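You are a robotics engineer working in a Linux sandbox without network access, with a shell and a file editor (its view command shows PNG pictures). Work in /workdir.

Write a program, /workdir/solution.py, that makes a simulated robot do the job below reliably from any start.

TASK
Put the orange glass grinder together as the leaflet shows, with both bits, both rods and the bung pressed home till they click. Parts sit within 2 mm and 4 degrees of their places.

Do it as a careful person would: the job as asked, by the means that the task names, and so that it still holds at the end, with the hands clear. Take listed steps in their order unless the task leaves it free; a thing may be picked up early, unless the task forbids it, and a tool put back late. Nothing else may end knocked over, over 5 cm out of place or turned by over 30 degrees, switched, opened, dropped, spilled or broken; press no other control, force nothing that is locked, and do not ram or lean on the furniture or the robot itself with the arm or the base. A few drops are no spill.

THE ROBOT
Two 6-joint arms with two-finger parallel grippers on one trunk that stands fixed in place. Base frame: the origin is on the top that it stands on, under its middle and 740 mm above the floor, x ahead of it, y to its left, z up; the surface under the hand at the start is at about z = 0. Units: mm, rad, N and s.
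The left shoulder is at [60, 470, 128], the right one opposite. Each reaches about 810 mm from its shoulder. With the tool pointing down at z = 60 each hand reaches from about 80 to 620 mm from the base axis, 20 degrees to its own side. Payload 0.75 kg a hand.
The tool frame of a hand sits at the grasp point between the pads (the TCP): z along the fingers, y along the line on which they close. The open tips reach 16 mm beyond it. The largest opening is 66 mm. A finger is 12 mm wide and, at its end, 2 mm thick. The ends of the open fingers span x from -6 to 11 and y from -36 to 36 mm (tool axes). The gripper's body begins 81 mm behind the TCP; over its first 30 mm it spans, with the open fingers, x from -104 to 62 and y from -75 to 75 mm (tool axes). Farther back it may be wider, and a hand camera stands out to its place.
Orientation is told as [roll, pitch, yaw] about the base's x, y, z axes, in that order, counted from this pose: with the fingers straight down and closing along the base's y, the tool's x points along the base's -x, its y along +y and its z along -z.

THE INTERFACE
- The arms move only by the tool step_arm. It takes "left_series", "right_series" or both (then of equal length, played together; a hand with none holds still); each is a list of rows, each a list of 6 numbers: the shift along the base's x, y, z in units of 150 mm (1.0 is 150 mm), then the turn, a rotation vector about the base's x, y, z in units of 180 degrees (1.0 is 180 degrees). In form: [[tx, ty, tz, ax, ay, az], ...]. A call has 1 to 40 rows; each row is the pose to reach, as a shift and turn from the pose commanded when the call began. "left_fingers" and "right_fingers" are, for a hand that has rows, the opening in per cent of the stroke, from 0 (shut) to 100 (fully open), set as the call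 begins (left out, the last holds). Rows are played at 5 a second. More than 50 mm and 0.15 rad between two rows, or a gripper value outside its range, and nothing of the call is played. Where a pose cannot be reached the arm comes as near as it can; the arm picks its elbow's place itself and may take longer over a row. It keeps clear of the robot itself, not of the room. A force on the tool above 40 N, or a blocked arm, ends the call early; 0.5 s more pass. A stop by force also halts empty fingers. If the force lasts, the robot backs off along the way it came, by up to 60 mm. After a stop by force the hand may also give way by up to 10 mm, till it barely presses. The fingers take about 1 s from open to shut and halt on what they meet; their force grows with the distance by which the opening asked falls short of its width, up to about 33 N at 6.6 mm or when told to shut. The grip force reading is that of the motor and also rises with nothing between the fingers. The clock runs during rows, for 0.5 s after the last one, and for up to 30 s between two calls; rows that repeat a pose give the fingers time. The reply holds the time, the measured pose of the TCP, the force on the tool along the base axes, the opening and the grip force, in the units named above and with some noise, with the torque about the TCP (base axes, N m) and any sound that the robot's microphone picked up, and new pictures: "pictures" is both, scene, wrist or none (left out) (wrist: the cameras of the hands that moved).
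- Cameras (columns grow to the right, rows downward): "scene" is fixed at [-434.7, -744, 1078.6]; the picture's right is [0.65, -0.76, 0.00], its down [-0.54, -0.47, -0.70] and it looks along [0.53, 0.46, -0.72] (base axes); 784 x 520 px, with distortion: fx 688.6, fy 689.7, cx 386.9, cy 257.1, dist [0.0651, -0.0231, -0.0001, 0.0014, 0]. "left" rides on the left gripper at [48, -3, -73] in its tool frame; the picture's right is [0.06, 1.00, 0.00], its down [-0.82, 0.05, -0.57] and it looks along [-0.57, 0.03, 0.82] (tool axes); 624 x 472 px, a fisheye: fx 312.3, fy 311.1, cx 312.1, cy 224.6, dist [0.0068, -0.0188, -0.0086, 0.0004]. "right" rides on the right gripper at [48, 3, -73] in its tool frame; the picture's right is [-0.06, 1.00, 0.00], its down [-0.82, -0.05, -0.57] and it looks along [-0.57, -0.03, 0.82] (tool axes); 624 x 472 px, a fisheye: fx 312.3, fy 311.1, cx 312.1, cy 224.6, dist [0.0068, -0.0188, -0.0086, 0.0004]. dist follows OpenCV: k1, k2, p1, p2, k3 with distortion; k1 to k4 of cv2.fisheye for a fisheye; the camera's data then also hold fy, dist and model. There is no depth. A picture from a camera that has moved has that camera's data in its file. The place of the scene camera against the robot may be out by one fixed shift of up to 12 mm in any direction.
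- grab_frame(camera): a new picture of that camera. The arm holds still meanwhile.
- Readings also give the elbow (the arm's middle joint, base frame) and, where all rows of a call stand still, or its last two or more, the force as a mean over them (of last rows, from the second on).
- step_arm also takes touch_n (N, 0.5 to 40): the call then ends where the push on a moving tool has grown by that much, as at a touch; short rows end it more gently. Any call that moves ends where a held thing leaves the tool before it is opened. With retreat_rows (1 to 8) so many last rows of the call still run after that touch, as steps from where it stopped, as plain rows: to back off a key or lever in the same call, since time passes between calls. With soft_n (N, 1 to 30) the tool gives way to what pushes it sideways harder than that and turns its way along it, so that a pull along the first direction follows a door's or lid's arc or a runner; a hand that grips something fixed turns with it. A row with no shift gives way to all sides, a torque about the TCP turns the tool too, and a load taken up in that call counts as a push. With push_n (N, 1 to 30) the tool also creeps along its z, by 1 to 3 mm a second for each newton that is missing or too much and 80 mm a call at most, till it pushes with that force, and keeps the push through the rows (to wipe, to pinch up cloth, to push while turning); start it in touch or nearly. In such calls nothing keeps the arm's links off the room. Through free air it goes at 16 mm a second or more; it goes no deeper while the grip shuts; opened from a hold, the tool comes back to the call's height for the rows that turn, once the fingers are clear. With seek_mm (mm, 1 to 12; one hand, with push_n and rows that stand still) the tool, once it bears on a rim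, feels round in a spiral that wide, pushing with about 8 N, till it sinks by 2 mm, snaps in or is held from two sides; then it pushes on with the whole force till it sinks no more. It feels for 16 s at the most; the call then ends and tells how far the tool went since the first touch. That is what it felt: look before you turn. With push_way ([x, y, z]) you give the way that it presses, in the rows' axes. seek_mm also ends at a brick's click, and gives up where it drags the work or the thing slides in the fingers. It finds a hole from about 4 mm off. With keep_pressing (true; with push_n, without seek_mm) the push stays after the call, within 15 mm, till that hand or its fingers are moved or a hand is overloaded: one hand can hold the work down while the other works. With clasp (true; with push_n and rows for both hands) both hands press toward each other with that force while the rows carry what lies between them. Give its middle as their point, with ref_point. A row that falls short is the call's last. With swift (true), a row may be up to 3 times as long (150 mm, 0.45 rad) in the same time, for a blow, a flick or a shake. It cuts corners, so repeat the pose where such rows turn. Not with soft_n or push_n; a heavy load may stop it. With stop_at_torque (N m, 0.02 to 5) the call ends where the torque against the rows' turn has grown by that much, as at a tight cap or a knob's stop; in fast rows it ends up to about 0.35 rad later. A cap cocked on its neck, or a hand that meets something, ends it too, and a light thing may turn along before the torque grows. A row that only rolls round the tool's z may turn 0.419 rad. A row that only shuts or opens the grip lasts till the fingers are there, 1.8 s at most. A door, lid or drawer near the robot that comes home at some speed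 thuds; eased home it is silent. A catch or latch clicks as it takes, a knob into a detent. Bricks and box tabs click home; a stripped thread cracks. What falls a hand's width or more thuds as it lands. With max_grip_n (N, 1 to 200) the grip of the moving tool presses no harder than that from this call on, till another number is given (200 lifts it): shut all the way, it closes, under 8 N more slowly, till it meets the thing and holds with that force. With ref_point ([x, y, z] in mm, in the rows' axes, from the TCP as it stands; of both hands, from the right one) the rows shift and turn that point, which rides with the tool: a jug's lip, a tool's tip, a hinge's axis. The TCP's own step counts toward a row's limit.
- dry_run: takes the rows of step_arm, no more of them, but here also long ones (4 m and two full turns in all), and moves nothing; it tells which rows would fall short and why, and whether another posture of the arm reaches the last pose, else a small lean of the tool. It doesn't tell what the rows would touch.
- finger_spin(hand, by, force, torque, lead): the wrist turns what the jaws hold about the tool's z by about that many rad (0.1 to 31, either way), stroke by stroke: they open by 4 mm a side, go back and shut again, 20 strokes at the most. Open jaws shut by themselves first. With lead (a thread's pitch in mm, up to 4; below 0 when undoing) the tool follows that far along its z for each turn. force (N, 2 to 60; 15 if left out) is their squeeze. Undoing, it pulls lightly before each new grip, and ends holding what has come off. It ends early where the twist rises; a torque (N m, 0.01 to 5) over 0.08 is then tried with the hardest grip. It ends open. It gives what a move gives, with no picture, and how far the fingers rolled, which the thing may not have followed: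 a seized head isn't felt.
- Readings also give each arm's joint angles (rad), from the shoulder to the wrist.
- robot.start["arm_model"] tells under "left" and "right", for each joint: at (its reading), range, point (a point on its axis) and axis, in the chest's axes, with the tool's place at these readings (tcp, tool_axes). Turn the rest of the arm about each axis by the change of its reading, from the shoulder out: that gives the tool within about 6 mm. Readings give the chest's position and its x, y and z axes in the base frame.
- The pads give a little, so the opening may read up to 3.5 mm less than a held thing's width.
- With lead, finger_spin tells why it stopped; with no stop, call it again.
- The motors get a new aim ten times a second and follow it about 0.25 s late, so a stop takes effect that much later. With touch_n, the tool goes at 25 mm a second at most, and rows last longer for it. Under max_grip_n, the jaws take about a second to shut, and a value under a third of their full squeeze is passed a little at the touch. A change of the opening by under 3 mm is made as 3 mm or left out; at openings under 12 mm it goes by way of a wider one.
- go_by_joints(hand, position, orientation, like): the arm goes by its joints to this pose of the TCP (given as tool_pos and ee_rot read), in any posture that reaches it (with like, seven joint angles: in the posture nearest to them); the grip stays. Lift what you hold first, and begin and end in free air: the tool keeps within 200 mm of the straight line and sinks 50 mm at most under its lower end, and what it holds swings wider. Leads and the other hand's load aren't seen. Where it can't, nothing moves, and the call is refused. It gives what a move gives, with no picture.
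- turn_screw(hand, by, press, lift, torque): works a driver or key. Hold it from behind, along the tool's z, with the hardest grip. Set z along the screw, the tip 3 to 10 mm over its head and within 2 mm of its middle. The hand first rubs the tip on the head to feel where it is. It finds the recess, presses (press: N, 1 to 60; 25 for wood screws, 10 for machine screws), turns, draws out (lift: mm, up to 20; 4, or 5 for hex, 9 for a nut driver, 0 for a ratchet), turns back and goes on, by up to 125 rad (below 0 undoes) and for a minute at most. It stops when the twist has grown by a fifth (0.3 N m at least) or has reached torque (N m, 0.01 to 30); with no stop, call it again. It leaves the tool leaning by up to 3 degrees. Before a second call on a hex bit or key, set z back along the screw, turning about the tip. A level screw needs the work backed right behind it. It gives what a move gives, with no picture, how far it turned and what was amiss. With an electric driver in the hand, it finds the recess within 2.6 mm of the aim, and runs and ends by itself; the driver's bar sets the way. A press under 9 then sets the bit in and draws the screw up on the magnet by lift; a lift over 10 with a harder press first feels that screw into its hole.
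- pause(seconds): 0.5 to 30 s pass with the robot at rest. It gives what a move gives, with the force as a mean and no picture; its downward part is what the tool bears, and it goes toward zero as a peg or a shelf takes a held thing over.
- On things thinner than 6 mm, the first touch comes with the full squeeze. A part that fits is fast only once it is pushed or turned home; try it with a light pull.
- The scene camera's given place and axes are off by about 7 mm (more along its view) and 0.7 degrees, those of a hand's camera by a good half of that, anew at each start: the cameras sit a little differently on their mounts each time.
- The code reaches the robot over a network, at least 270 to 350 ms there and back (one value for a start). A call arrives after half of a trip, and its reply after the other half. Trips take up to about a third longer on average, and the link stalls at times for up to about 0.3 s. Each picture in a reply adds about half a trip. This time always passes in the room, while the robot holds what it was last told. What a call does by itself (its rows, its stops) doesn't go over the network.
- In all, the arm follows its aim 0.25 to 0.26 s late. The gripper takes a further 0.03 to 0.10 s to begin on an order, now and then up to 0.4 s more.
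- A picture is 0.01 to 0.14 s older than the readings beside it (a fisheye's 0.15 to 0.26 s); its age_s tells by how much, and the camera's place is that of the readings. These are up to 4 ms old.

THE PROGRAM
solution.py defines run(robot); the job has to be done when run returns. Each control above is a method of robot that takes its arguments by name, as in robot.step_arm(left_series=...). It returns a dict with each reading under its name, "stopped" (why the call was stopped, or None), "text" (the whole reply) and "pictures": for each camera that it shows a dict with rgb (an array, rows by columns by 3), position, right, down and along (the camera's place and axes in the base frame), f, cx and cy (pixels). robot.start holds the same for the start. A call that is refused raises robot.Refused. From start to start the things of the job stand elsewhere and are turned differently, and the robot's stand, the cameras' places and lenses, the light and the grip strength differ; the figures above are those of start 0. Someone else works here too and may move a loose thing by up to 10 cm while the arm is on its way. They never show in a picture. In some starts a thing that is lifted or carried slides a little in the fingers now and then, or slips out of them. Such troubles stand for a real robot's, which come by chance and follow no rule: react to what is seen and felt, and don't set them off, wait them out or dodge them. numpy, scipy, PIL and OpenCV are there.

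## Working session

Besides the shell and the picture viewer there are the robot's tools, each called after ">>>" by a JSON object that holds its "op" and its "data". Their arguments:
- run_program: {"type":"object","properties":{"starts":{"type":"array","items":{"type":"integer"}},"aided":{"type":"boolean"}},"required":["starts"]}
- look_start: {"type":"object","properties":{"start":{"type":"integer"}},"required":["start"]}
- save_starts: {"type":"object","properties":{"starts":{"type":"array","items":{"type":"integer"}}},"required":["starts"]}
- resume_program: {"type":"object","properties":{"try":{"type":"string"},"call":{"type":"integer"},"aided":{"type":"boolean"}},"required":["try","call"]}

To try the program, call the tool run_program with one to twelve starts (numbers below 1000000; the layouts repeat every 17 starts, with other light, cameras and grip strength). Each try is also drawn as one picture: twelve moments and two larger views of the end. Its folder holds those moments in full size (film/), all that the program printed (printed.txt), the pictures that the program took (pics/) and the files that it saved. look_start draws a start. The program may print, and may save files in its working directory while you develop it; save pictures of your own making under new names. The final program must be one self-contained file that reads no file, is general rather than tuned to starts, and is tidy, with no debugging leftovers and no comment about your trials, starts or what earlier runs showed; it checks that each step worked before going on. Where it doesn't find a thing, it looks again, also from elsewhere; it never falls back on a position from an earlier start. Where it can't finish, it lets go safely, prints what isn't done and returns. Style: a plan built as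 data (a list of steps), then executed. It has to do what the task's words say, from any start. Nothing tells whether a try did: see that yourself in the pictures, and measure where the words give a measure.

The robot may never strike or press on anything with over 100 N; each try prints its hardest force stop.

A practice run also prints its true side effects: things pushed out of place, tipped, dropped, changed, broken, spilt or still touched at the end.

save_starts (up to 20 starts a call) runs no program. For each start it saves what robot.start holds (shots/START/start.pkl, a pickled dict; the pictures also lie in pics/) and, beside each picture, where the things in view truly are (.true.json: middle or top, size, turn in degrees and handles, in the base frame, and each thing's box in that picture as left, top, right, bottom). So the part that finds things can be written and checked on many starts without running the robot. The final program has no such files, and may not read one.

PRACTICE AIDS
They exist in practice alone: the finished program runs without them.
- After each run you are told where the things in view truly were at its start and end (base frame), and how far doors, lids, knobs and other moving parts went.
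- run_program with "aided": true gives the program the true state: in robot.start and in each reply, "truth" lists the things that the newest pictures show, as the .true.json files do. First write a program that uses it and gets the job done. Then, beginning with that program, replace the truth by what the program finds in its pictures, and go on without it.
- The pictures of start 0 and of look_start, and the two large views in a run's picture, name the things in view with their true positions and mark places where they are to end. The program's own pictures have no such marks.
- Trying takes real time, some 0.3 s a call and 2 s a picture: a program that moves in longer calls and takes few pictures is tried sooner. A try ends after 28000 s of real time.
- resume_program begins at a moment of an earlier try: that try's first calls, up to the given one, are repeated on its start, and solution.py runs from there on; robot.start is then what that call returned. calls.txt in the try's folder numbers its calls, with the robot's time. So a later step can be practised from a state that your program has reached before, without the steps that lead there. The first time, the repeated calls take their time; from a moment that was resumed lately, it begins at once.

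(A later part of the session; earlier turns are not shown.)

```bash
cd /workdir/dev; cat p80_job.py
```

```text
# ------------------------------------------------------------------ the job

# A part goes onto another thing at a seat, straight down from `rise` above it. On the way it can catch at the
# heights `rims`; there it is moved round in circles as wide as `stir`. From within `short` of the seat, a loose
# part settles by itself, and one that `clicks` is pressed home.
Part = collections.namedtuple("Part", "name onto seat rise rims stir short clicks")
PARTS = {part.name: part for part in [
    Part("pan", "base", (0, -15, TOP), 86, (52.5, 21.5, 6), 6, 4.5, False),
    Part("grid", "pan", (0, 0, LEDGE), 68, (33.5, 6.3), 6, 4.5, False),
    Part("bung", "grid", (36, -40, PLATE - 7), 45, (7,), 2.5, 7.5, True),
    Part("sponge", "grid", (0, 37.5, 3.6 - LEDGE), 58, (22,), 0, 11, False),
    Part("large bit", "base", (*SHAFT, TOP + 22), 66, (30.5,), 5, 18, True),
    Part("small bit", "base", (*SHAFT, TOP + 44.6), 56, (8,), 3, 9, True),
    Part("first rod", "base", (SOCKET_X, SOCKET_Y, TOP - 14), 70, (14,), 5, 6, True),
    Part("second rod", "base", (-SOCKET_X, SOCKET_Y, TOP - 14), 70, (14,), 5, 6, True),
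    Part("shield", "base", (0, SOCKET_Y, TOP + 10), 86, (51,), 6, 11, False),
]}
ATTEMPTS = 12


def seat_of(rig, part):
    return rig.belief.where(part.onto) @ frame(part.seat)


def home_of(rig, name):
    """Where the thing belongs on the motor base, if all under it stand in the middle of their play."""
    return home_of(rig, PARTS[name].onto) @ frame(PARTS[name].seat) if name in PARTS else rig.belief.where(name)


def off_seat(rig, part):
    """How far the part is from its seat: sideways, upward, and turned from the nearest of its like turns."""
    T, kind = inverse(seat_of(rig, part)) @ rig.belief.where(part.name), KINDS[part.name]
    turned = min(np.linalg.norm(offset(T, spin)[3:]) for spin in kind.turns) if kind.repeats else angle_between(T[:3, 2], EZ)
    return np.hypot(*T[:2, 3]), T[2, 3], turned / DEG


def off_middle(rig, part):
    """How far the part is from where it belongs on the motor base, shift and turn taken together, in mm."""
    d = offset(home_of(rig, part.name), rig.belief.where(part.name))
    return np.hypot(*d[:2]) + abs(d[5]) * KINDS[part.name].size.max() / 4


def entered(rig, part):
    """Whether the part is a push fit that stands in its place already, so that pressing is all that is left to do."""
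    sideways, height, turned = off_seat(rig, part)
    if sideways > 6:
        rig.fast.discard(part.name)
    return part.name in rig.fast or part.clicks and sideways < 2 and height < 3.5 and turned < 10


def search_for(rig, names):
    """Looks for those of the things that haven't been seen yet, and tells which are still missing."""
    unseen = {"stand" if name in ON_STAND else name for name in names} - set(rig.belief.things())
    return rig.survey(unseen) if unseen else []


def look_at_base(rig):
    """Takes a close look at the motor base and at what is on it."""
    rig.belief.shake()
    rig.locate(rig.nearer_hand(rig.belief.where("base")[:3, 3]), "base")


def check_hold(rig, hand, name, marks):
    """Looks at the held thing and the marks, and tells whether one of the marks was seen."""
    b = rig.belief
    if rig.arms[hand].opening < rig.grips[hand].narrowest:
        raise Trouble("it slipped out of the fingers")
    b.loosen(name, spread(0.15, 0.05, 0.15, 0.1, 0.2, 0.1), b.where(hand, name) @ PAD)
    seen = rig.look(hand, marks + [name]).seen
    if name not in seen or marks and marks[0] not in seen: print("      only", seen)  #D
    return any(mark in seen for mark in marks)


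def take_hold(rig, name, carry, rise):
    """Comes down on the thing by sight and grips it."""
    b, hand, grips = rig.belief, carry.hand, carry.grips

    def goal():
        return b.where(name) @ carry.grip

    def look():
        if name not in rig.look(hand, [name]).seen:
            raise Trouble("lost sight of it on the way down")

    rig.go(hand, b.joints_for(hand, raised(goal(), rise)), grips.opening)
    rig.close_in(hand, hand, goal, rise, 20, look)
    if not any(rig.lower(hand, hand, raised(goal(), 3), 1.5) for _ in range(2)):
        raise Trouble("the fingers met something")
    look()
    rig.lower(hand, hand, goal(), 0.6)
    print("   grasp", np.round(rig.miss(hand, goal()), 2))  #D
    rig.hold(hand, 8, opening=0, max_grip_n=grips.force)
    if not grips.narrowest < rig.arms[hand].opening < grips.width + 2.5:
        rig.hold(hand, 6, opening=grips.opening)
        raise Trouble("the fingers missed it")
    b.hang(name, hand)
    rig.grips[hand], pad = grips, carry.grip @ PAD
    b.loosen(name, spread(0.3, 2, 0.3, 2, 0.7, 3), pad)
    pinch = np.diag(1 / np.square([np.inf, 0.15, np.inf, 0.4 * DEG, np.inf, 0.4 * DEG]))
    b.observe(name, hand, inverse(carry.grip), riding(pad).T @ pinch @ riding(pad))


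def fetch(rig, part):
    """Takes a close look at the part and grips it with the hand that suits best."""
    b, name, hand = rig.belief, part.name, None
    for missing in search_for(rig, (name, part.onto)):
        raise Trouble(f"can't find the {missing}")
    carry = plan_carry(rig, name, seat_of(rig, part), part.rise)
    for _ in range(3):
        if hand is None or carry.hand not in (hand, None):
            hand = carry.hand or rig.nearer_hand(b.where(name)[:3, 3])
            rig.locate(hand, name, b.joints_for(hand, b.where(name) @ carry.grip) if carry.hand else None)
            carry = plan_carry(rig, name, seat_of(rig, part), part.rise, hand)
            if carry.hand: print(name, carry.hand, round(carry.cost, 2), "tilt", round(np.degrees(np.arcsin(carry.grip[2, 0]))), "at", (carry.grip @ PAD)[:3, 3].round(), "w", carry.grips.width, carry.stopover is not None)  #D
    if np.isinf(carry.cost):
        raise Trouble("no way to take hold of it")
    rig.park(but=carry.hand)
    take_hold(rig, name, carry, part.rise)


def pick_up(rig, part):
    """Lifts the gripped part and looks how it sits in the fingers."""
    hand = rig.holder(part.name)
    rig.lift(hand, part.rise)
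    rig.belief.loosen(hand, rig.belief.BEND)
    check_hold(rig, hand, part.name, [])


def let_go(rig, hand, name, parent, rise):
    """Opens the fingers and lifts them clear."""
    b = rig.belief
    rig.hold(hand, 6, opening=rig.grips[hand].opening)
    b.hang(name, parent)
    b.loosen(name, spread(0.7, 0.7, 1, 1, 1, 1))
    if parent in b.seated:
        b.loosen(parent, b.PLAY)
    rig.lift(hand, min(rise, 60))


def set_down(rig, name, carry, rise):
    """Stands the held thing on the table."""
    b, hand, pose = rig.belief, carry.hand, carry.stopover @ carry.spin
    rig.go(hand, b.joints_for(hand, raised(pose, 40) @ b.where(hand, name)))
    rig.close_in(hand, name, lambda: pose, 40, 3, lambda: check_hold(rig, hand, name, []))
    rig.lower(hand, name, raised(pose, -20))
    rig.ease(hand)
    let_go(rig, hand, name, None, rise)


def hand_over(rig, part):
    """Holds the part upright for the other hand, which takes it from above."""
    giver = rig.holder(part.name)
    q, carry = plan_handover(rig, part.name, seat_of(rig, part), part.rise)
    print("   hand over", giver, round(carry.cost, 2), q.round(2))  #D
    if np.isinf(carry.cost):
        raise Trouble("no way to hand it over")
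    rig.go(giver, q)
    check_hold(rig, giver, part.name, [])
    take_hold(rig, part.name, carry, part.rise)
    rig.hold(giver, 6, opening=rig.grips[giver].opening)
    rig.slide(giver, giver, rig.belief.where(giver) @ frame(-35 * EZ))
    rig.go(giver, PARKED)


class Fitting:
    """One go at getting a held part into its seat, where it is to have that spin about its own axis."""

    EIGHTHS = np.arange(9) * np.pi / 4
    CIRCLE = np.vstack([np.c_[np.cos(EIGHTHS), np.sin(EIGHTHS), 0.003 * np.sin(2 * EIGHTHS)], np.zeros((2, 3))])

    def __init__(self, rig, part, spin=np.eye(4)):
        self.rig, self.part, self.name, self.hand, self.spin = rig, part, part.name, rig.holder(part.name), spin
        self.marks = ["base"] + ["grid"] * ("grid" in rig.belief.seated) + ["pan"] * (part.onto == "pan")

    def goal(self, height=0):
        return raised(seat_of(self.rig, self.part) @ self.spin, height)

    def height(self):
        return off_seat(self.rig, self.part)[1]

    def move(self, shifts, drop=0.0, push=0.0):
        """Plays small shifts of the part, and tells why if they were stopped."""
        return self.rig.play(self.hand, self.rig.steps(self.hand, self.name, np.array(shifts), drop, push))

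    def look(self):
        return check_hold(self.rig, self.hand, self.name, self.marks)

    def look_in_touch(self):
        """In touch, the arm may have bent, the part may have swivelled in the fingers, and a loose thing under it may have slid."""
        b, (sideways, height, _) = self.rig.belief, off_seat(self.rig, self.part)
        if self.part.clicks and sideways < 9 and height < -6:  # it can't sink below its seat, so the fingers have slid down it
            b.place(self.name, inverse(b.where(self.hand)) @ self.goal(1), self.hand, spread(1.5, 1.5, 3, 2, 2, 0.5))
        b.loosen(self.hand, b.BEND / 4)
        b.loosen(self.name, spread(0, 0, 0.3, 0, 1.5, 0), b.where(self.hand, self.name) @ PAD)
        if self.part.onto in b.seated:
            b.loosen(self.part.onto, b.PLAY)
        return self.look()

    def set_upright(self):
        """A push fit whose foot has caught swivels in the fingers; taking the grip back over the foot sets it upright."""
        b, hand = self.rig.belief, self.hand
        T, grip = b.where(self.name), b.where(hand) @ PAD
        across = unit(np.cross(grip[:3, 1], EZ))
        lean, lever = T[:3, 2] @ across, (inverse(T) @ grip)[2, 3]
        if self.part.clicks and abs(lean) > 4.5 * DEG and lever > 3:
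            way = -np.sign(lean) * across
            for _ in range(14):
                self.move([0.6 * way] * 2)
                moved = (b.where(hand) @ PAD - grip)[:3, 3] @ way
                if moved > abs(lean) * lever - 0.2:
                    break
            b.pose[self.name] = inverse(b.where(hand)) @ frame(T[:3, 3], turn(np.cross(EZ, way) * moved / lever) @ T[:3, :3])
            self.look_in_touch()
            print("   upright", np.round((lean / DEG, lever, _, moved), 1), np.round(off_seat(self.rig, self.part), 1))  #D

    def line_up(self):
        """Makes sure that the seat is still where it was, and brings the part over it."""
        rig, hand = self.rig, self.hand

        def above():
            return self.goal(self.part.rise) @ rig.belief.where(hand, self.name)

        rig.belief.shake()
        rig.go(hand, rig.vantage(hand, self.part.onto, above()))
        if not self.look():
            print("   mark not seen")  #D
            rig.locate(hand, "base")
        rig.go(hand, rig.belief.joints_for(hand, above()))

    def work_in(self):
        """Brings the part down from over its seat. Where it sticks on the way, it is lifted off and let down anew."""
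        rig, part = self.rig, self.part
        for top in (part.rise, part.rims[0] + 28, part.rims[0] + 28):
            rig.close_in(self.hand, self.name, self.goal, top, part.rims[0] + 11, self.look)
            self.let_down()
            print("   felt", np.round(off_seat(rig, part), 1), rig.arms[self.hand].force)  #D
            rig.ease(self.hand)
            self.look_in_touch()
            sideways, height, turned = off_seat(rig, part)
            print("   seen", np.round((sideways, height, turned), 1), "CLICK" * (self.name in rig.fast))  #D
            if self.name in rig.fast or -5 < height < part.short and sideways < 4 and turned < 8:
                return
            rig.lift(self.hand, max(10, part.rims[0] + 28 - height))
        raise Trouble("it didn't go in")

    def let_down(self):
        """Centres the part anew over each rim, and lowers it till something bears it."""
        lower = functools.partial(self.rig.lower, self.hand, self.name)
        for rim in self.part.rims:
            if lower(self.goal(rim + 5), 1.0):
                self.look()
                lower(self.goal(rim + 2.5), 0.45)
                print("   rim", rim, np.round(self.rig.miss(self.name, self.goal(rim)), 2))  #D
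                lower(self.goal(rim - 4), np.inf)
            if not self.stir(rim):
                return
        lower(self.goal(-8), np.inf if self.part.onto in self.rig.belief.seated else None)

    def circle(self, radius, push, drop=0.0, middle=0.0):
        """Moves the part once round in a circle, and pushes it down so many N harder."""
        stopped = self.move(radius * self.CIRCLE + middle, drop, push)
        self.look_in_touch()
        print("   circle", radius, push, np.round(off_seat(self.rig, self.part), 1), self.rig.arms[self.hand].force, "CLICK" * (self.name in self.rig.fast), stopped or "")  #D
        self.set_upright()
        return not stopped

    def stir(self, rim):
        """While the part rests on the rim, moves it round the seat's axis in ever wider circles. Tells whether it sank."""
        self.look_in_touch()
        self.set_upright()
        for radius in (1.5, 2, 2.5, 3, 3.5, 4, 5, 6):
            middle = steering(self.rig.belief.where(self.name), self.goal())
            if radius > self.part.stir or self.height() < rim - 2 or not self.circle(radius, 1, middle=middle):
                break
        return self.height() < rim - 2

    def settle(self):
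        """A flat part with one edge down may have the other on a rim; drawn toward its low side, it drops in when let go."""
        T = self.rig.belief.where(self.name)
        if np.abs(T[2, :2]) @ KINDS[self.name].size[:2] > 4:
            print("   draw")  #D
            self.move(np.outer(np.r_[1:6, 5, 5], unit(T[:3, 2] * (1, 1, 0))))
            self.rig.ease(self.hand)

    def press(self):
        """Pushes straight down ever harder, rocking the part a little. It goes on after the click, since
        that sets the part straight. A part that is right down has clicked, heard or not."""
        rig, lowest, hardest = self.rig, self.height() + 1, 0
        for count in range(13):
            (_, height, turned), fast = off_seat(rig, self.part), self.name in rig.fast
            force = rig.arms[self.hand].force
            hardest = max(hardest, force[2], np.linalg.norm(force) - (2 if fast else 6))
            if fast and hardest > 24 and turned < 2.5 and count > 2 or not fast and height > 4 and turned > 12:
                break
            if not self.circle(1.3, 4 * (hardest < 27), np.clip(lowest - height, 0, 8)):
                break
            lowest = min(lowest, height)
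        _, height, turned = off_seat(rig, self.part)
        if height < 1.6 and turned < 4:
            rig.fast.add(self.name)
        rig.ease(self.hand)
        if self.name not in rig.fast:
            rig.lift(self.hand, self.part.rims[0] + 11)
            raise Trouble("it didn't click")

    def draw_to_middle(self):
        """Slides the part on its seat to where it belongs on the motor base."""
        rig = self.rig
        for _ in range(4):
            seen = self.look_in_touch()
            print("   middle", seen, np.round(offset(home_of(rig, self.name), rig.belief.where(self.name)) / [1, 1, 1, DEG, DEG, DEG], 2))  #D
            if not seen or off_middle(rig, self.part) < 0.5:
                break
            for _ in range(3):
                self.move([steering(rig.belief.where(self.name), home_of(rig, self.name))] * 2)
        rig.ease(self.hand)


def sits(rig, part, hand):
    """Whether the part is seen on its seat: from where the hand is, or else from better places."""
    b, name, used = rig.belief, part.name, []
    for limit in (1.5, 2.0, 2.6):
        if used:
            b.loosen(name, spread(1, 1, 1, 1.5, 1.5, 1.5))
            q = rig.viewpoint(hand, name, 140, used[-1], used)
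            rig.go(hand, used[-1] if q is None else q, 66)
        used.append(rig.arms[hand].joints)
        seen = name in rig.look(hand, ["base", name]).seen
        sideways, height, turned = off_seat(rig, part)
        print("   after", seen, np.round(off_seat(rig, part), 2))  #D
        corner = abs(height - 0.6) + np.abs(b.where(name)[2, :2]) @ KINDS[name].size[:2] / 2
        if seen and max(0.9 * sideways, 0.7 * corner, 0.75 * turned) < limit:
            return True
    return False


def leave_seated(rig, part, fitting):
    """Gets the part down the last bit of its way, lets go and checks the outcome."""
    if part.clicks:
        fitting.press()
    else:
        fitting.settle()
    let_go(rig, fitting.hand, part.name, part.onto, part.rise)
    if not sits(rig, part, fitting.hand):
        raise Trouble("it doesn't sit right")


def back_off(rig):
    """After trouble: notes what has left the fingers, lets go of what is fast or seated, and lifts the hands clear."""
    b = rig.belief
    for hand in sorted(HANDS, key=lambda hand: rig.held(hand) is not None):
        arm, part = rig.arms[hand], PARTS.get(rig.held(hand))
        if part:
            rig.hold(hand, 3)
        if part and (part.name in rig.fast or part.name in rig.done):
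            let_go(rig, hand, part.name, part.onto, 30)
        elif part and arm.opening < rig.grips[hand].narrowest:
            if off_seat(rig, part)[0] < 12:
                b.place(part.name, frame(part.seat), part.onto, spread(1, 1, 3, 3, 3, 3))
            else:
                T = level(b.where(part.name), np.eye(4))
                b.place(part.name, T, None, lying(T, 30, 30))
        for _ in range(4):
            if rig.room(hand).clearance(arm.joints[None], rig.spheres(hand))[0] < 15:
                rig.lift(hand, 30)


def note(rig, part, trouble):
    """Tells of the trouble, and shuns the posture in which it came about."""
    print(f"{part.name}: {trouble}")
    for hand, arm in rig.arms.items():
        if np.abs(arm.joints - PARKED).max() > 0.1:
            rig.shunned[hand].append(arm.joints)


def put_in(rig, part):
    """Gets a part to its seat, and tells whether the job can go on. Where something goes wrong
    it tries anew; a part that is fast is set straight twice at most."""
    name, tries, mends = part.name, 0, 0
    for attempt in range(ATTEMPTS):
        try:
            if attempt:
                back_off(rig)
            if mends > 2:
                break
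            if not rig.holder(name):
                fetch(rig, part)
                if entered(rig, part):
                    spin = frame(rotation=level(rig.belief.where(name, part.onto), np.eye(4))[:3, :3])
                    leave_seated(rig, part, Fitting(rig, part, spin))
                    rig.done.add(name)
                    break
                pick_up(rig, part)
                tries = 0
            if name == "shield" and rig.grips[rig.holder(name)].endwise:  # lying flat, it offers no other grip
                hand_over(rig, part)
            carry = plan_carry(rig, name, seat_of(rig, part) if tries < 2 else None, part.rise)
            if np.isinf(carry.cost):
                raise Trouble("no way to put it down")
            if carry.stopover is not None:
                set_down(rig, name, carry, part.rise)
                continue
            fitting, tries = Fitting(rig, part, carry.spin), tries + 1
            fitting.line_up()
            fitting.work_in()
            leave_seated(rig, part, fitting)
            rig.done.add(name)
            break
        except Trouble as trouble:
            note(rig, part, trouble)
            mends += name in rig.fast
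    return name in rig.done or name in rig.fast and not rig.holder(name)


def centre(rig, part, limit):
    """The pan and the grid have too much play together; a part that stands so many mm off the middle is drawn there."""
    for attempt in range(4):
        try:
            back_off(rig)
            rig.belief.seat(part.name, frame(part.seat), part.onto)
            look_at_base(rig)
            print("   off middle", np.round(offset(home_of(rig, part.name), rig.belief.where(part.name)) / [1, 1, 1, DEG, DEG, DEG], 2), round(off_middle(rig, part), 2))  #D
            if off_middle(rig, part) < limit or attempt > 1:
                break
            fetch(rig, part)
            del rig.belief.seated[part.name]
            Fitting(rig, part).draw_to_middle()
        except Trouble as trouble:
            note(rig, part, trouble)
    return not rig.holder(part.name)


def finish(rig):
    """Puts down whatever is still held, and takes the hands clear."""
    for _ in range(3):
        try:
            back_off(rig)
            for name in filter(None, map(rig.held, HANDS)):
                carry = plan_carry(rig, name, None, 50)
                if np.isfinite(carry.cost):
                    set_down(rig, name, carry, 50)
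            return rig.park()
        except Trouble as trouble:
            print(f"clearing away: {trouble}")


def look_round(rig):
    """Finds what is on the table, and takes a close look at the motor base."""
    for _ in range(3):
        try:
            missing = search_for(rig, KINDS)
            if "base" not in missing:
                look_at_base(rig)
            if not missing:
                return
        except Trouble as trouble:
            print(f"looking round: {trouble}")


PLAN = [
    (put_in, "pan"),
    (put_in, "grid"),
    (put_in, "bung"),
    (centre, "grid", 0.75),
    (put_in, "sponge"),
    (centre, "grid", 1.3),
    (put_in, "large bit"),
    (put_in, "small bit"),
    (put_in, "first rod"),
    (put_in, "second rod"),
    (put_in, "shield"),
]


def run(robot):
    rig = Rig(robot)
    look_round(rig)
    for action, name, *details in PLAN:
        part, rig.shunned = PARTS[name], {hand: [] for hand in HANDS}
        if not action(rig, part, *details):
            break
        rig.belief.seat(name, frame(part.seat), part.onto)
    finish(rig)
    missing = [name for name in PARTS if name not in rig.done]
    print("not done: " + ", ".join(missing) if missing else "the grinder is put together")
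```

```bash
cd /workdir/dev; cat p50_belief.py p55_view.py
```

```text
# ------------------------------------------------------------------ where things are

class Belief:
    """A tree of frames with one joint covariance (a Kalman filter): arms, cameras and things.

    An arm's true tool is its foot, then its joints with their fixed errors, then a small bend
    that changes with posture.
    """

    BEND, PLAY = spread(0.8, 0.8, 0.8, 0.2, 0.2, 0.2), spread(0.55, 0.55, 0.15, 0.1, 0.1, 0.5)

    def __init__(self, arms):
        self.pose, self.parent, self.slot, self.P = {}, {}, {}, np.zeros((0, 0))
        self.errors, self.joints, self.seated, self.scores = {}, {}, {}, {}
        for arm in arms:
            self.errors[arm.name + " joints"], self.joints[arm.name + " joints"] = np.zeros(6), arm.joints
            self.place(arm.name + " foot", arm.shoulder, None, spread(2, 2, 2, 0.4, 0.4, 0.4))
            self.place(arm.name + " joints", np.eye(4), arm.name + " foot", np.diag(np.square(np.array([1.2, 0.7, 0.7, 3, 1.8, 2]) * DEG)))
            self.place(arm.name, np.eye(4), arm.name + " joints", self.BEND)

    def place(self, name, pose, parent, covariance):
        """Puts a frame at a pose on its parent and forgets what was known of it."""
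        if name not in self.slot:
            self.slot[name] = slice(len(self.P), len(self.P) + 6)
            self.P = np.pad(self.P, (0, 6))
        s = self.slot[name]
        self.pose[name], self.parent[name] = pose, parent
        self.P[s], self.P[:, s] = 0, 0
        self.P[s, s] = covariance

    def seat(self, name, pose, parent):
        self.seated[name] = pose, parent
        self.shake()

    def shake(self):
        """Seated parts may have shifted, but only within the play of their seats."""
        for name, seat in self.seated.items():
            self.place(name, *seat, self.PLAY)

    def things(self):
        return [name for name in KINDS if name in self.pose]

    def riders(self, name):
        """The things that stand on this one, or on those."""
        direct = [rider for rider in self.things() if self.parent[rider] == name]
        return direct + [rider for under in direct for rider in self.riders(under)]

    def loosen(self, name, covariance, axes=None):
        """Allows for an unseen move; the covariance is in the axes of that pose in the frame."""
        A = np.eye(6) if axes is None else riding(inverse(axes))
        self.P[self.slot[name], self.slot[name]] += A @ covariance @ A.T

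    def track(self, arm):
        """Takes over the arm's joint readings."""
        key, s = arm.name + " joints", self.slot[arm.name]
        keep = np.exp(-np.linalg.norm(arm.joints - self.joints[key]) / 1.5)
        self.joints[key] = arm.joints
        self.pose[arm.name] = nudge(np.eye(4), keep * offset(np.eye(4), self.pose[arm.name]))
        self.P[s] *= keep
        self.P[:, s] *= keep
        self.P[s, s] += (1.01 - keep ** 2) * self.BEND

    def chain(self, name):
        if name is None:
            return np.eye(4), np.zeros((6, len(self.P)))
        T, J = self.chain(self.parent[name])
        step, own = self.pose[name], np.eye(6)
        if name in self.errors:
            q = self.joints[name] + self.errors[name]
            step, own = forward(q), jacobian(q)
        J = riding(step) @ J
        J[:, self.slot[name]] += own
        return T @ step, J

    def relation(self, name, seen_from):
        (A, JA), (B, JB) = self.chain(seen_from), self.chain(name)
        T = inverse(A) @ B
        return T, JB - riding(T) @ JA

    def where(self, name, seen_from=None):
        return self.relation(name, seen_from)[0]

    def doubt(self, name, seen_from=None):
        H = self.relation(name, seen_from)[1]
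        return H @ self.P @ H.T

    def hang(self, name, parent):
        """From now on the frame rides on another parent."""
        T, H = self.relation(name, parent)
        F = np.eye(len(self.P))
        F[self.slot[name]] = H
        self.pose[name], self.parent[name], self.scores[name], self.P = T, parent, 0, F @ self.P @ F.T

    def observe(self, name, seen_from, pose, info, pull=np.zeros(6), blur=np.zeros((6, 6))):
        """Takes in a measured pose with its normal equations; blur is an error that they leave out."""
        done = np.zeros(len(self.P))
        for _ in range(2):
            T, H = self.relation(name, seen_from)
            gain = self.P @ H.T @ np.linalg.inv(np.eye(6) + info @ (H @ self.P @ H.T + blur))
            change = gain @ (info @ (offset(T, pose) + H @ done) + pull) - done
            done += change
            for key, s in self.slot.items():
                if key in self.errors:
                    self.errors[key] = self.errors[key] + change[s]
                else:
                    self.pose[key] = nudge(self.pose[key], change[s])
        self.P -= gain @ info @ H @ self.P
        self.P = (self.P + self.P.T) / 2

    def surprise(self, name, seen_from, pose, info, pull, blur):
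        """Chi-square of such a measurement against what is believed."""
        T, H = self.relation(name, seen_from)
        noise = np.linalg.inv(info + np.linalg.inv(spread(50, 50, 50, 60, 60, 60)))
        miss = offset(T, pose) + noise @ pull
        return float(miss @ np.linalg.solve(H @ self.P @ H.T + blur + noise, miss))

    def joints_for(self, hand, tools):
        """The joint readings that put the true tool at these poses."""
        return backward(inverse(self.pose[hand + " foot"]) @ tools @ inverse(self.pose[hand])) - self.errors[hand + " joints"]

    def links_at(self, hand, q):
        """The true elbow, wrist and tool for joint readings."""
        foot = self.pose[hand + " foot"]
        elbow, wrist, T = links(q + self.errors[hand + " joints"])
        return apply(foot, elbow), apply(foot, wrist), foot @ T @ self.pose[hand]


# ------------------------------------------------------------------ finding things in a picture

STILL = spread(0.1, 0.1, 0.15, 0.05, 0.05, 0.05)


class Sight:
    """How a thing expected at some pose, with that covariance, shows in a picture.

    Colours narrow down a vague pose before the edges are fitted. A thing that rides on another,
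    or in a hand, mirrors what is near it; so its edges count for more than its colours.
    """

    def __init__(self, view, shape, T, covariance, others, parent=None):
        picture, self.fit, self.score, self.support, self.merit = view.picture, None, 0.0, 0.0, 0.0
        patch = Patch(picture, shape, T, others)
        self.distance = np.linalg.norm(apply(T, np.mean(shape.bounds, 0)))
        reach = np.ptp(shape.bounds, axis=0).max() / 2
        vague = np.sqrt(np.trace(covariance[:3, :3]) + reach ** 2 * np.trace(covariance[3:, 3:])) / self.distance > 0.016
        vague &= parent is None
        if vague and len(patch.points) > 30:
            patch = Patch(picture, shape, patch.search(covariance), others)
            patch = Patch(picture, shape, patch.search(covariance / 16, 4), others)
        _, self.agreement, self.share = patch.rate()
        if not vague or self.share > 0.1 and self.agreement > 0.25:
            fit = functools.partial(Fit, picture, shape, others=others, parent=parent)
            self.fit = fit(patch.pose, covariance, slack=3.0 if vague else None)
            while shape.period and self.fit.support > 40 and self.fit.score < 0.76:  # a pattern nearly fits one period aside, too
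                beside = [fit(self.fit.pose @ frame(shape.period * way), spread(1, 1, 1, 1, 1, 1)) for way in (EX, -EX, EY, -EY)]
                best = max(beside, key=lambda other: other.merit)
                if best.merit < self.fit.merit + 12:
                    break
                self.fit = best
            self.score, self.support, self.merit = self.fit.score, self.fit.support, self.fit.merit
            _, self.agreement, self.share = Patch(picture, shape, self.fit.pose, others).rate()
        pixels = np.median(np.ptp(shape.bounds, axis=0)) * picture.focal[0] / self.distance
        self.agreement = min(1.0, self.agreement * (1 + 6 / pixels))  # blur dulls the colours of what looks small
        self.worth = self.score * self.agreement
        self.good = self.support > 6 and self.score > 0.38 and self.agreement > 0.4 and self.worth > 0.24
        self.good |= not vague and self.support > 10 and self.score > (0.34 if parent in HANDS else 0.44 if parent and reach < 20 else 0.52)


class View:
    """A picture of a hand's camera, held against the belief."""

    def __init__(self, belief, hand, picture):
        self.belief, self.hand, self.picture, self.camera = belief, hand, picture, hand + " camera"
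        self.seen, self.hints = [], []

    def bodies(self, but=()):
        """The known things, as the camera should see them."""
        things = [(KINDS[name].shape, self.belief.where(name, self.camera)) for name in self.belief.things() if name not in but]
        return things + [(FIXED, inverse(self.belief.where(self.camera)))]

    def shows(self, name):
        """The share of the thing that should be in view."""
        return Patch(self.picture, KINDS[name].shape, self.belief.where(name, self.camera), self.bodies([name])).rate()[2]

    def sight(self, name, slack=0, start=np.zeros(6)):
        T, covariance = nudge(self.belief.where(name, self.camera), start), self.belief.doubt(name, self.camera)
        return Sight(self, KINDS[name].shape, T, covariance + self.blur(name) + slack, self.bodies([name]), self.belief.parent[name])

    def blur(self, name):
        """What a fit is off by, beyond its own noise."""
        kind = KINDS[name]
        far = np.linalg.norm(apply(self.belief.where(name, self.camera), kind.middle)) / 100
        mm, degrees = 0.05 + 0.08 * far, 0.05 + 5 * far / kind.size.max()
        return spread(mm, mm, mm, degrees, degrees, degrees)

    def learn(self, name, sight, limit=60):
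        """Takes a sight into the belief, unless it is poor or at odds with it."""
        if not sight.good:
            return False
        measured = (name, self.camera, sight.fit.pose, sight.fit.info, sight.fit.pull, self.blur(name))
        sight.surprise = self.belief.surprise(*measured)
        if sight.surprise < limit:
            self.belief.observe(*measured)
            self.belief.scores[name] = max(sight.score, self.belief.scores.get(name, 0))
        return sight.surprise < limit

    def blobs(self, kind, but):
        """Rays to spots of the thing's colours that nothing known accounts for, with the height of what lies under them."""
        picture, eye = self.picture, self.belief.where(self.camera)
        mask = (np.max([picture.likeness(c) for c in kind.colours], 0) > 0.5) & (picture.clear > 0)
        v, u = (2 * i for i in np.nonzero(mask[::2, ::2]))
        rays = picture.rays(np.c_[u, v])
        down = rays @ eye[:3, :3].T
        ground = eye[:3, 3] - down * (eye[2, 3] / np.minimum(down[:, 2:], -1e-3))
        depth, _, colour = cast_all(self.bodies(but), rays, -3.0)
        alike = [NAMES.index(c) for c in kind.colours]
        keep = (np.abs(ground[:, :2] - (300, 0)) < (480, 700)).all(1) & ~np.isin(colour, alike)
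        if "leaflet" in self.belief.things() and "leaflet" not in but:
            keep &= np.isinf(cast_all([(KINDS["leaflet"].shape, self.belief.where("leaflet", self.camera))], rays, -6.0)[0])
        mask = np.zeros((mask.shape[0] // 2 + 1, mask.shape[1] // 2 + 1), np.uint8)
        mask[v[keep] // 2, u[keep] // 2] = 1
        count, labels = cv2.connectedComponents(cv2.dilate(mask, np.ones((3, 3), np.uint8)))
        label, table, found = labels[v // 2, u // 2] * keep, picture.likeness("table")[::2, ::2] > 0.4, []
        for i in np.flatnonzero(np.bincount(label, minlength=count)[1:] > 2) + 1:
            ray, under = unit(rays[label == i].mean(0)), np.median(depth[label == i])
            slope = -(eye[2, :3] @ ray)
            height = max(0, eye[2, 3] - slope * under)
            area = np.sum(label == i) * (2 * (eye[2, 3] - height) / slope / picture.focal[0]) ** 2
            blob = (labels == i).astype(np.uint8)[:table.shape[0], :table.shape[1]]
            ring = (cv2.dilate(blob, np.ones((5, 5), np.uint8)) > blob) & (picture.clear[::2, ::2] > 0)
            ratio = area / np.prod(np.sort(kind.size)[1:])
            if slope > 0.35 and 0.03 < ratio < 4 and (height > 0 or table[ring].sum() > 0.3 * ring.sum()):
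                found.append((abs(np.log(ratio / 0.7)), ray, height))
        return [blob[1:] for blob in sorted(found, key=lambda blob: blob[0])[:4]]

    def attempt(self, shape, guess, covariance, but, odds=1):
        """The sight of a shape near a guessed pose, with its rank among other guesses."""
        self.belief.place("guess", guess, None, covariance)
        T, doubt = self.belief.where("guess", self.camera), self.belief.doubt("guess", self.camera)
        sight = Sight(self, shape, T, doubt + STILL, self.bodies(but))
        sight.guess, sight.covariance = guess, covariance
        sight.rank = (sight.good, odds * sight.worth * sight.support * sight.distance)
        return sight

    def guesses(self, kind, shape, rest, ray, height, others):
        """Poses in which the thing would rest so with its colour on that ray, the likeliest first."""
        eye, rated = self.belief.where(self.camera), []
        same = kind.repeats if abs(rest[2, 2]) > 0.99 else 1
        for yaw in np.arange(0, 360 / same, 22.5 if kind.size.max() > 100 else 30) if same else [0]:
            T = frame((0, 0, height), turn(EZ * yaw * DEG)) @ rest
            middle, way = apply(T, kind.marked), eye[:3, :3] @ ray
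            T = frame(eye[:3, 3] + way * (middle[2] - eye[2, 3]) / way[2] - middle) @ T
            patch = Patch(self.picture, shape, inverse(eye) @ T, others)
            if kind.size.max() < 100 and len(patch.points) > 30:
                patch = Patch(self.picture, shape, patch.search(lying(T, 5, 10), 3), others)
            rated.append((patch.rate()[0], eye @ patch.pose))
        return [T for _, T in sorted(rated, key=lambda pair: -pair[0])]

    def examine(self, name, ray, height, but):
        """The best sight of the thing on that ray."""
        kind, others, sights = KINDS[name], self.bodies(but), []
        load = {rider: self.belief.where(rider, name)[:3, 3] for rider in self.belief.riders(name)}
        load = ON_STAND if name == "stand" and name not in self.belief.things() else load
        shape, mm = kind.shape.loaded([(KINDS[rider].shape, shift) for rider, shift in load.items()]), 0.15 * kind.size.max()
        for rest, odds in zip(kind.rests, kind.odds):
            for T in self.guesses(kind, shape, rest, ray, height, others)[:6 if kind.size.max() < 25 else 2]:
                sights.append(self.attempt(shape, T, lying(T, mm, 14, height > 0), but, odds))
        best, tested = max(sights, key=lambda sight: sight.rank), None
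        while best.fit and kind.repeats == 1 and best is not tested and len(sights) < 11:
            found, tested = level(self.belief.where(self.camera) @ best.fit.pose, best.guess), best
            for quarter in range(1, 4) if kind.size[0] / kind.size[1] < 1.2 else [2]:
                T = found @ frame(rotation=turn(EZ * quarter * np.pi / 2))
                sights.append(self.attempt(shape, T, lying(T, 0.3 * mm, 3, height > 0), but))
            best = max(sights, key=lambda sight: sight.rank)
        return best

    def leaflet(self):
        """Sights of the leaflet, for which each orange picture on white is taken as its view from above."""
        picture, eye = self.picture, self.belief.where(self.camera)
        paper = cv2.blur(picture.likeness("white") * picture.clear, (51, 51)) > 0.3
        printed = cv2.blur(picture.likeness("orange") * picture.clear * paper, (9, 9)) > 0.12
        _, _, boxes, _ = cv2.connectedComponentsWithStats(printed.astype(np.uint8))
        T = frame(rotation=turn(-EZ * np.pi / 2)) @ KINDS["leaflet"].rests[0]
        panel, sights = apply(T, (102, 0, 44)), []
        for box in sorted(boxes[1:], key=lambda box: -box[2] * box[3])[:8]:
            way = eye[:3, :3] @ picture.rays(box[:2] + box[2:4] / 2)
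            if min(box[2:4]) > 22 and way[2] < -0.3:
                guess = frame(eye[:3, 3] + way * (panel[2] - eye[2, 3]) / way[2] - panel) @ T
                A = riding(frame((-102, 0, -44)))
                sights.append(self.attempt(KINDS["leaflet"].shape, guess, A @ lying(T, 8, 8) @ A.T + spread(1, 1, 1, 1, 0.3, 0.3), ["leaflet"]))
        return [sight for sight in sights if sight.support > 16]

    def find(self, name):
        """Looks all over the picture for the thing, and tells whether it was found. Spots that might be it are kept as hints."""
        b, kind, but = self.belief, KINDS[name], [name] + self.belief.riders(name)
        twins = [apply(b.where(n, self.camera), kind.middle) for n in b.things() if n != name and KINDS[n] is kind]
        sights = self.leaflet() if name == "leaflet" else []
        for ray, height in [] if name == "leaflet" else self.blobs(kind, but):
            sight = self.examine(name, ray, height, but)
            self.hints.append((sight.worth + 0.3 * (height == 0), name, apply(sight.guess, kind.middle)))
            rivals = [n for n in KINDS if n != name and KINDS[n].colours is kind.colours is YELLOWS]
            if sight.good and all(self.examine(n, ray, height, but).worth < sight.worth for n in rivals):
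                if all(angle_between(apply(sight.fit.pose, kind.middle), twin) * sight.distance > 15 for twin in twins):
                    sights.append(sight)
        if b.parent.get(name, "") is None and not b.riders(name) and self.shows(name) > 0.6:
            sights.append(self.attempt(kind.shape, b.where(name), lying(b.where(name), 2, 4), but))
        sights = [s for s in sights if s.good and s.worth > 0.28 and s.score > 0.44 and (name == "leaflet" or s.share > 0.6 and s.distance < 620)]
        if not sights:
            return False
        best = max(sights, key=lambda sight: sight.rank)
        T = level(self.belief.where(self.camera) @ best.fit.pose, best.guess)
        for rider, shift in ON_STAND.items() if name == "stand" and name not in self.belief.things() else ():
            self.belief.place(rider, frame(shift), name, spread(0.6, 0.6, 0.3, 1.5, 1.5, 0.5))
        self.belief.place(name, T, None, best.covariance + lying(T, 60, 30) - lying(T, 0, 0))
        if not kind.repeats:  # a round thing's own turn means nothing, so it is kept from wandering
            self.belief.observe(name, None, T, np.diag([0, 0, 0, 0, 0, 1e6]))
        return self.learn(name, best, np.inf)

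    def slacks(self, name):
        """Covariances of how the thing may have moved unseen, a little and a lot; in the fingers it slides down and swivels."""
        belief, parent = self.belief, self.belief.parent[name]
        if parent is None:
            return [lying(belief.where(name), 4, 4)]
        if name in belief.seated:
            return [belief.PLAY / 4]
        if parent not in HANDS:
            return [spread(1.5, 1.5, 1.5, 2, 2, 2), spread(4, 4, 4, 5, 5, 5)]
        A, down = riding(inverse(PAD) @ belief.pose[name]), np.r_[belief.where(parent)[2, :3] * (1, 0, 1), 0, 0, 0]
        return [A @ (spread(mm, 0.3, mm, 0.7, degrees, 0.7) + 16 * np.outer(down, down)) @ A.T for mm, degrees in ((1, 2), (2.5, 9))]

    def follow(self, name, least):
        """Learns from the thing if at least that share should be in view, and if it is about where it was.
        A held thing that fits worse than it did is looked for more widely."""
        belief, held = self.belief, self.belief.parent[name] in HANDS
        T = belief.where(name, self.camera)
        if np.linalg.norm(T[:3, 3]) > 550 or self.shows(name) < least:
            return False
        first, slacks = self.sight(name), self.slacks(name)
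        if first.score > 0.62 and not held and self.learn(name, first):
            return True
        worse = held and first.score < 0.87 * belief.scores.get(name, 0)
        for slack in slacks[1:] if worse else slacks:
            starts = [(slack, np.zeros(6))] + [(slack, start) for start in main_ways(slack) if not first.good]
            if worse:
                A = riding(inverse(PAD) @ belief.pose[name])
                starts += [(slacks[0], A[:, 4] * degrees * DEG) for degrees in range(-18, 19, 4)]
            rated = []
            for covariance, start in starts:
                sight = self.sight(name, covariance, start)
                moved = offset(T, sight.fit.pose) if sight.fit else start
                rated.append((sight.merit - 0.4 * moved @ np.linalg.solve(slack + self.blur(name), moved), sight))
            merit, second = max(rated, key=lambda pair: pair[0])
            if merit < first.merit + 1.5 + 0.03 * first.support and self.learn(name, first, 30):
                return True
            if second.good and second.score > 0.45:
                belief.loosen(name, slack)
                return self.learn(name, second)
        return False


def main_ways(covariance):
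    """The three largest moves that the covariance makes likely, either way."""
    scale = np.array([1, 1, 1, 30, 30, 30])
    sizes, ways = np.linalg.eigh(covariance * np.outer(scale, scale))
    ways = (1.5 * ways * np.sqrt(np.abs(sizes))).T[3:] / scale
    return np.vstack([ways, -ways])


def lying(T, mm, degrees, askew=False):
    """Covariance of a thing at T that may be shifted and turned on a level top."""
    A = riding(frame(rotation=T[:3, :3]))
    return A @ (spread(mm, mm, 3, 6, 6, degrees) if askew else spread(mm, mm, 0.2, 0.15, 0.15, degrees)) @ A.T


def level(T, like):
    """The pose nearest to T that rests as `like` does."""
    R = T[:3, :3] @ like[:3, :3].T
    return frame((*T[:2, 3], like[2, 3]), turn(EZ * np.arctan2(R[1, 0] - R[0, 1], R[0, 0] + R[1, 1])) @ like[:3, :3])
```

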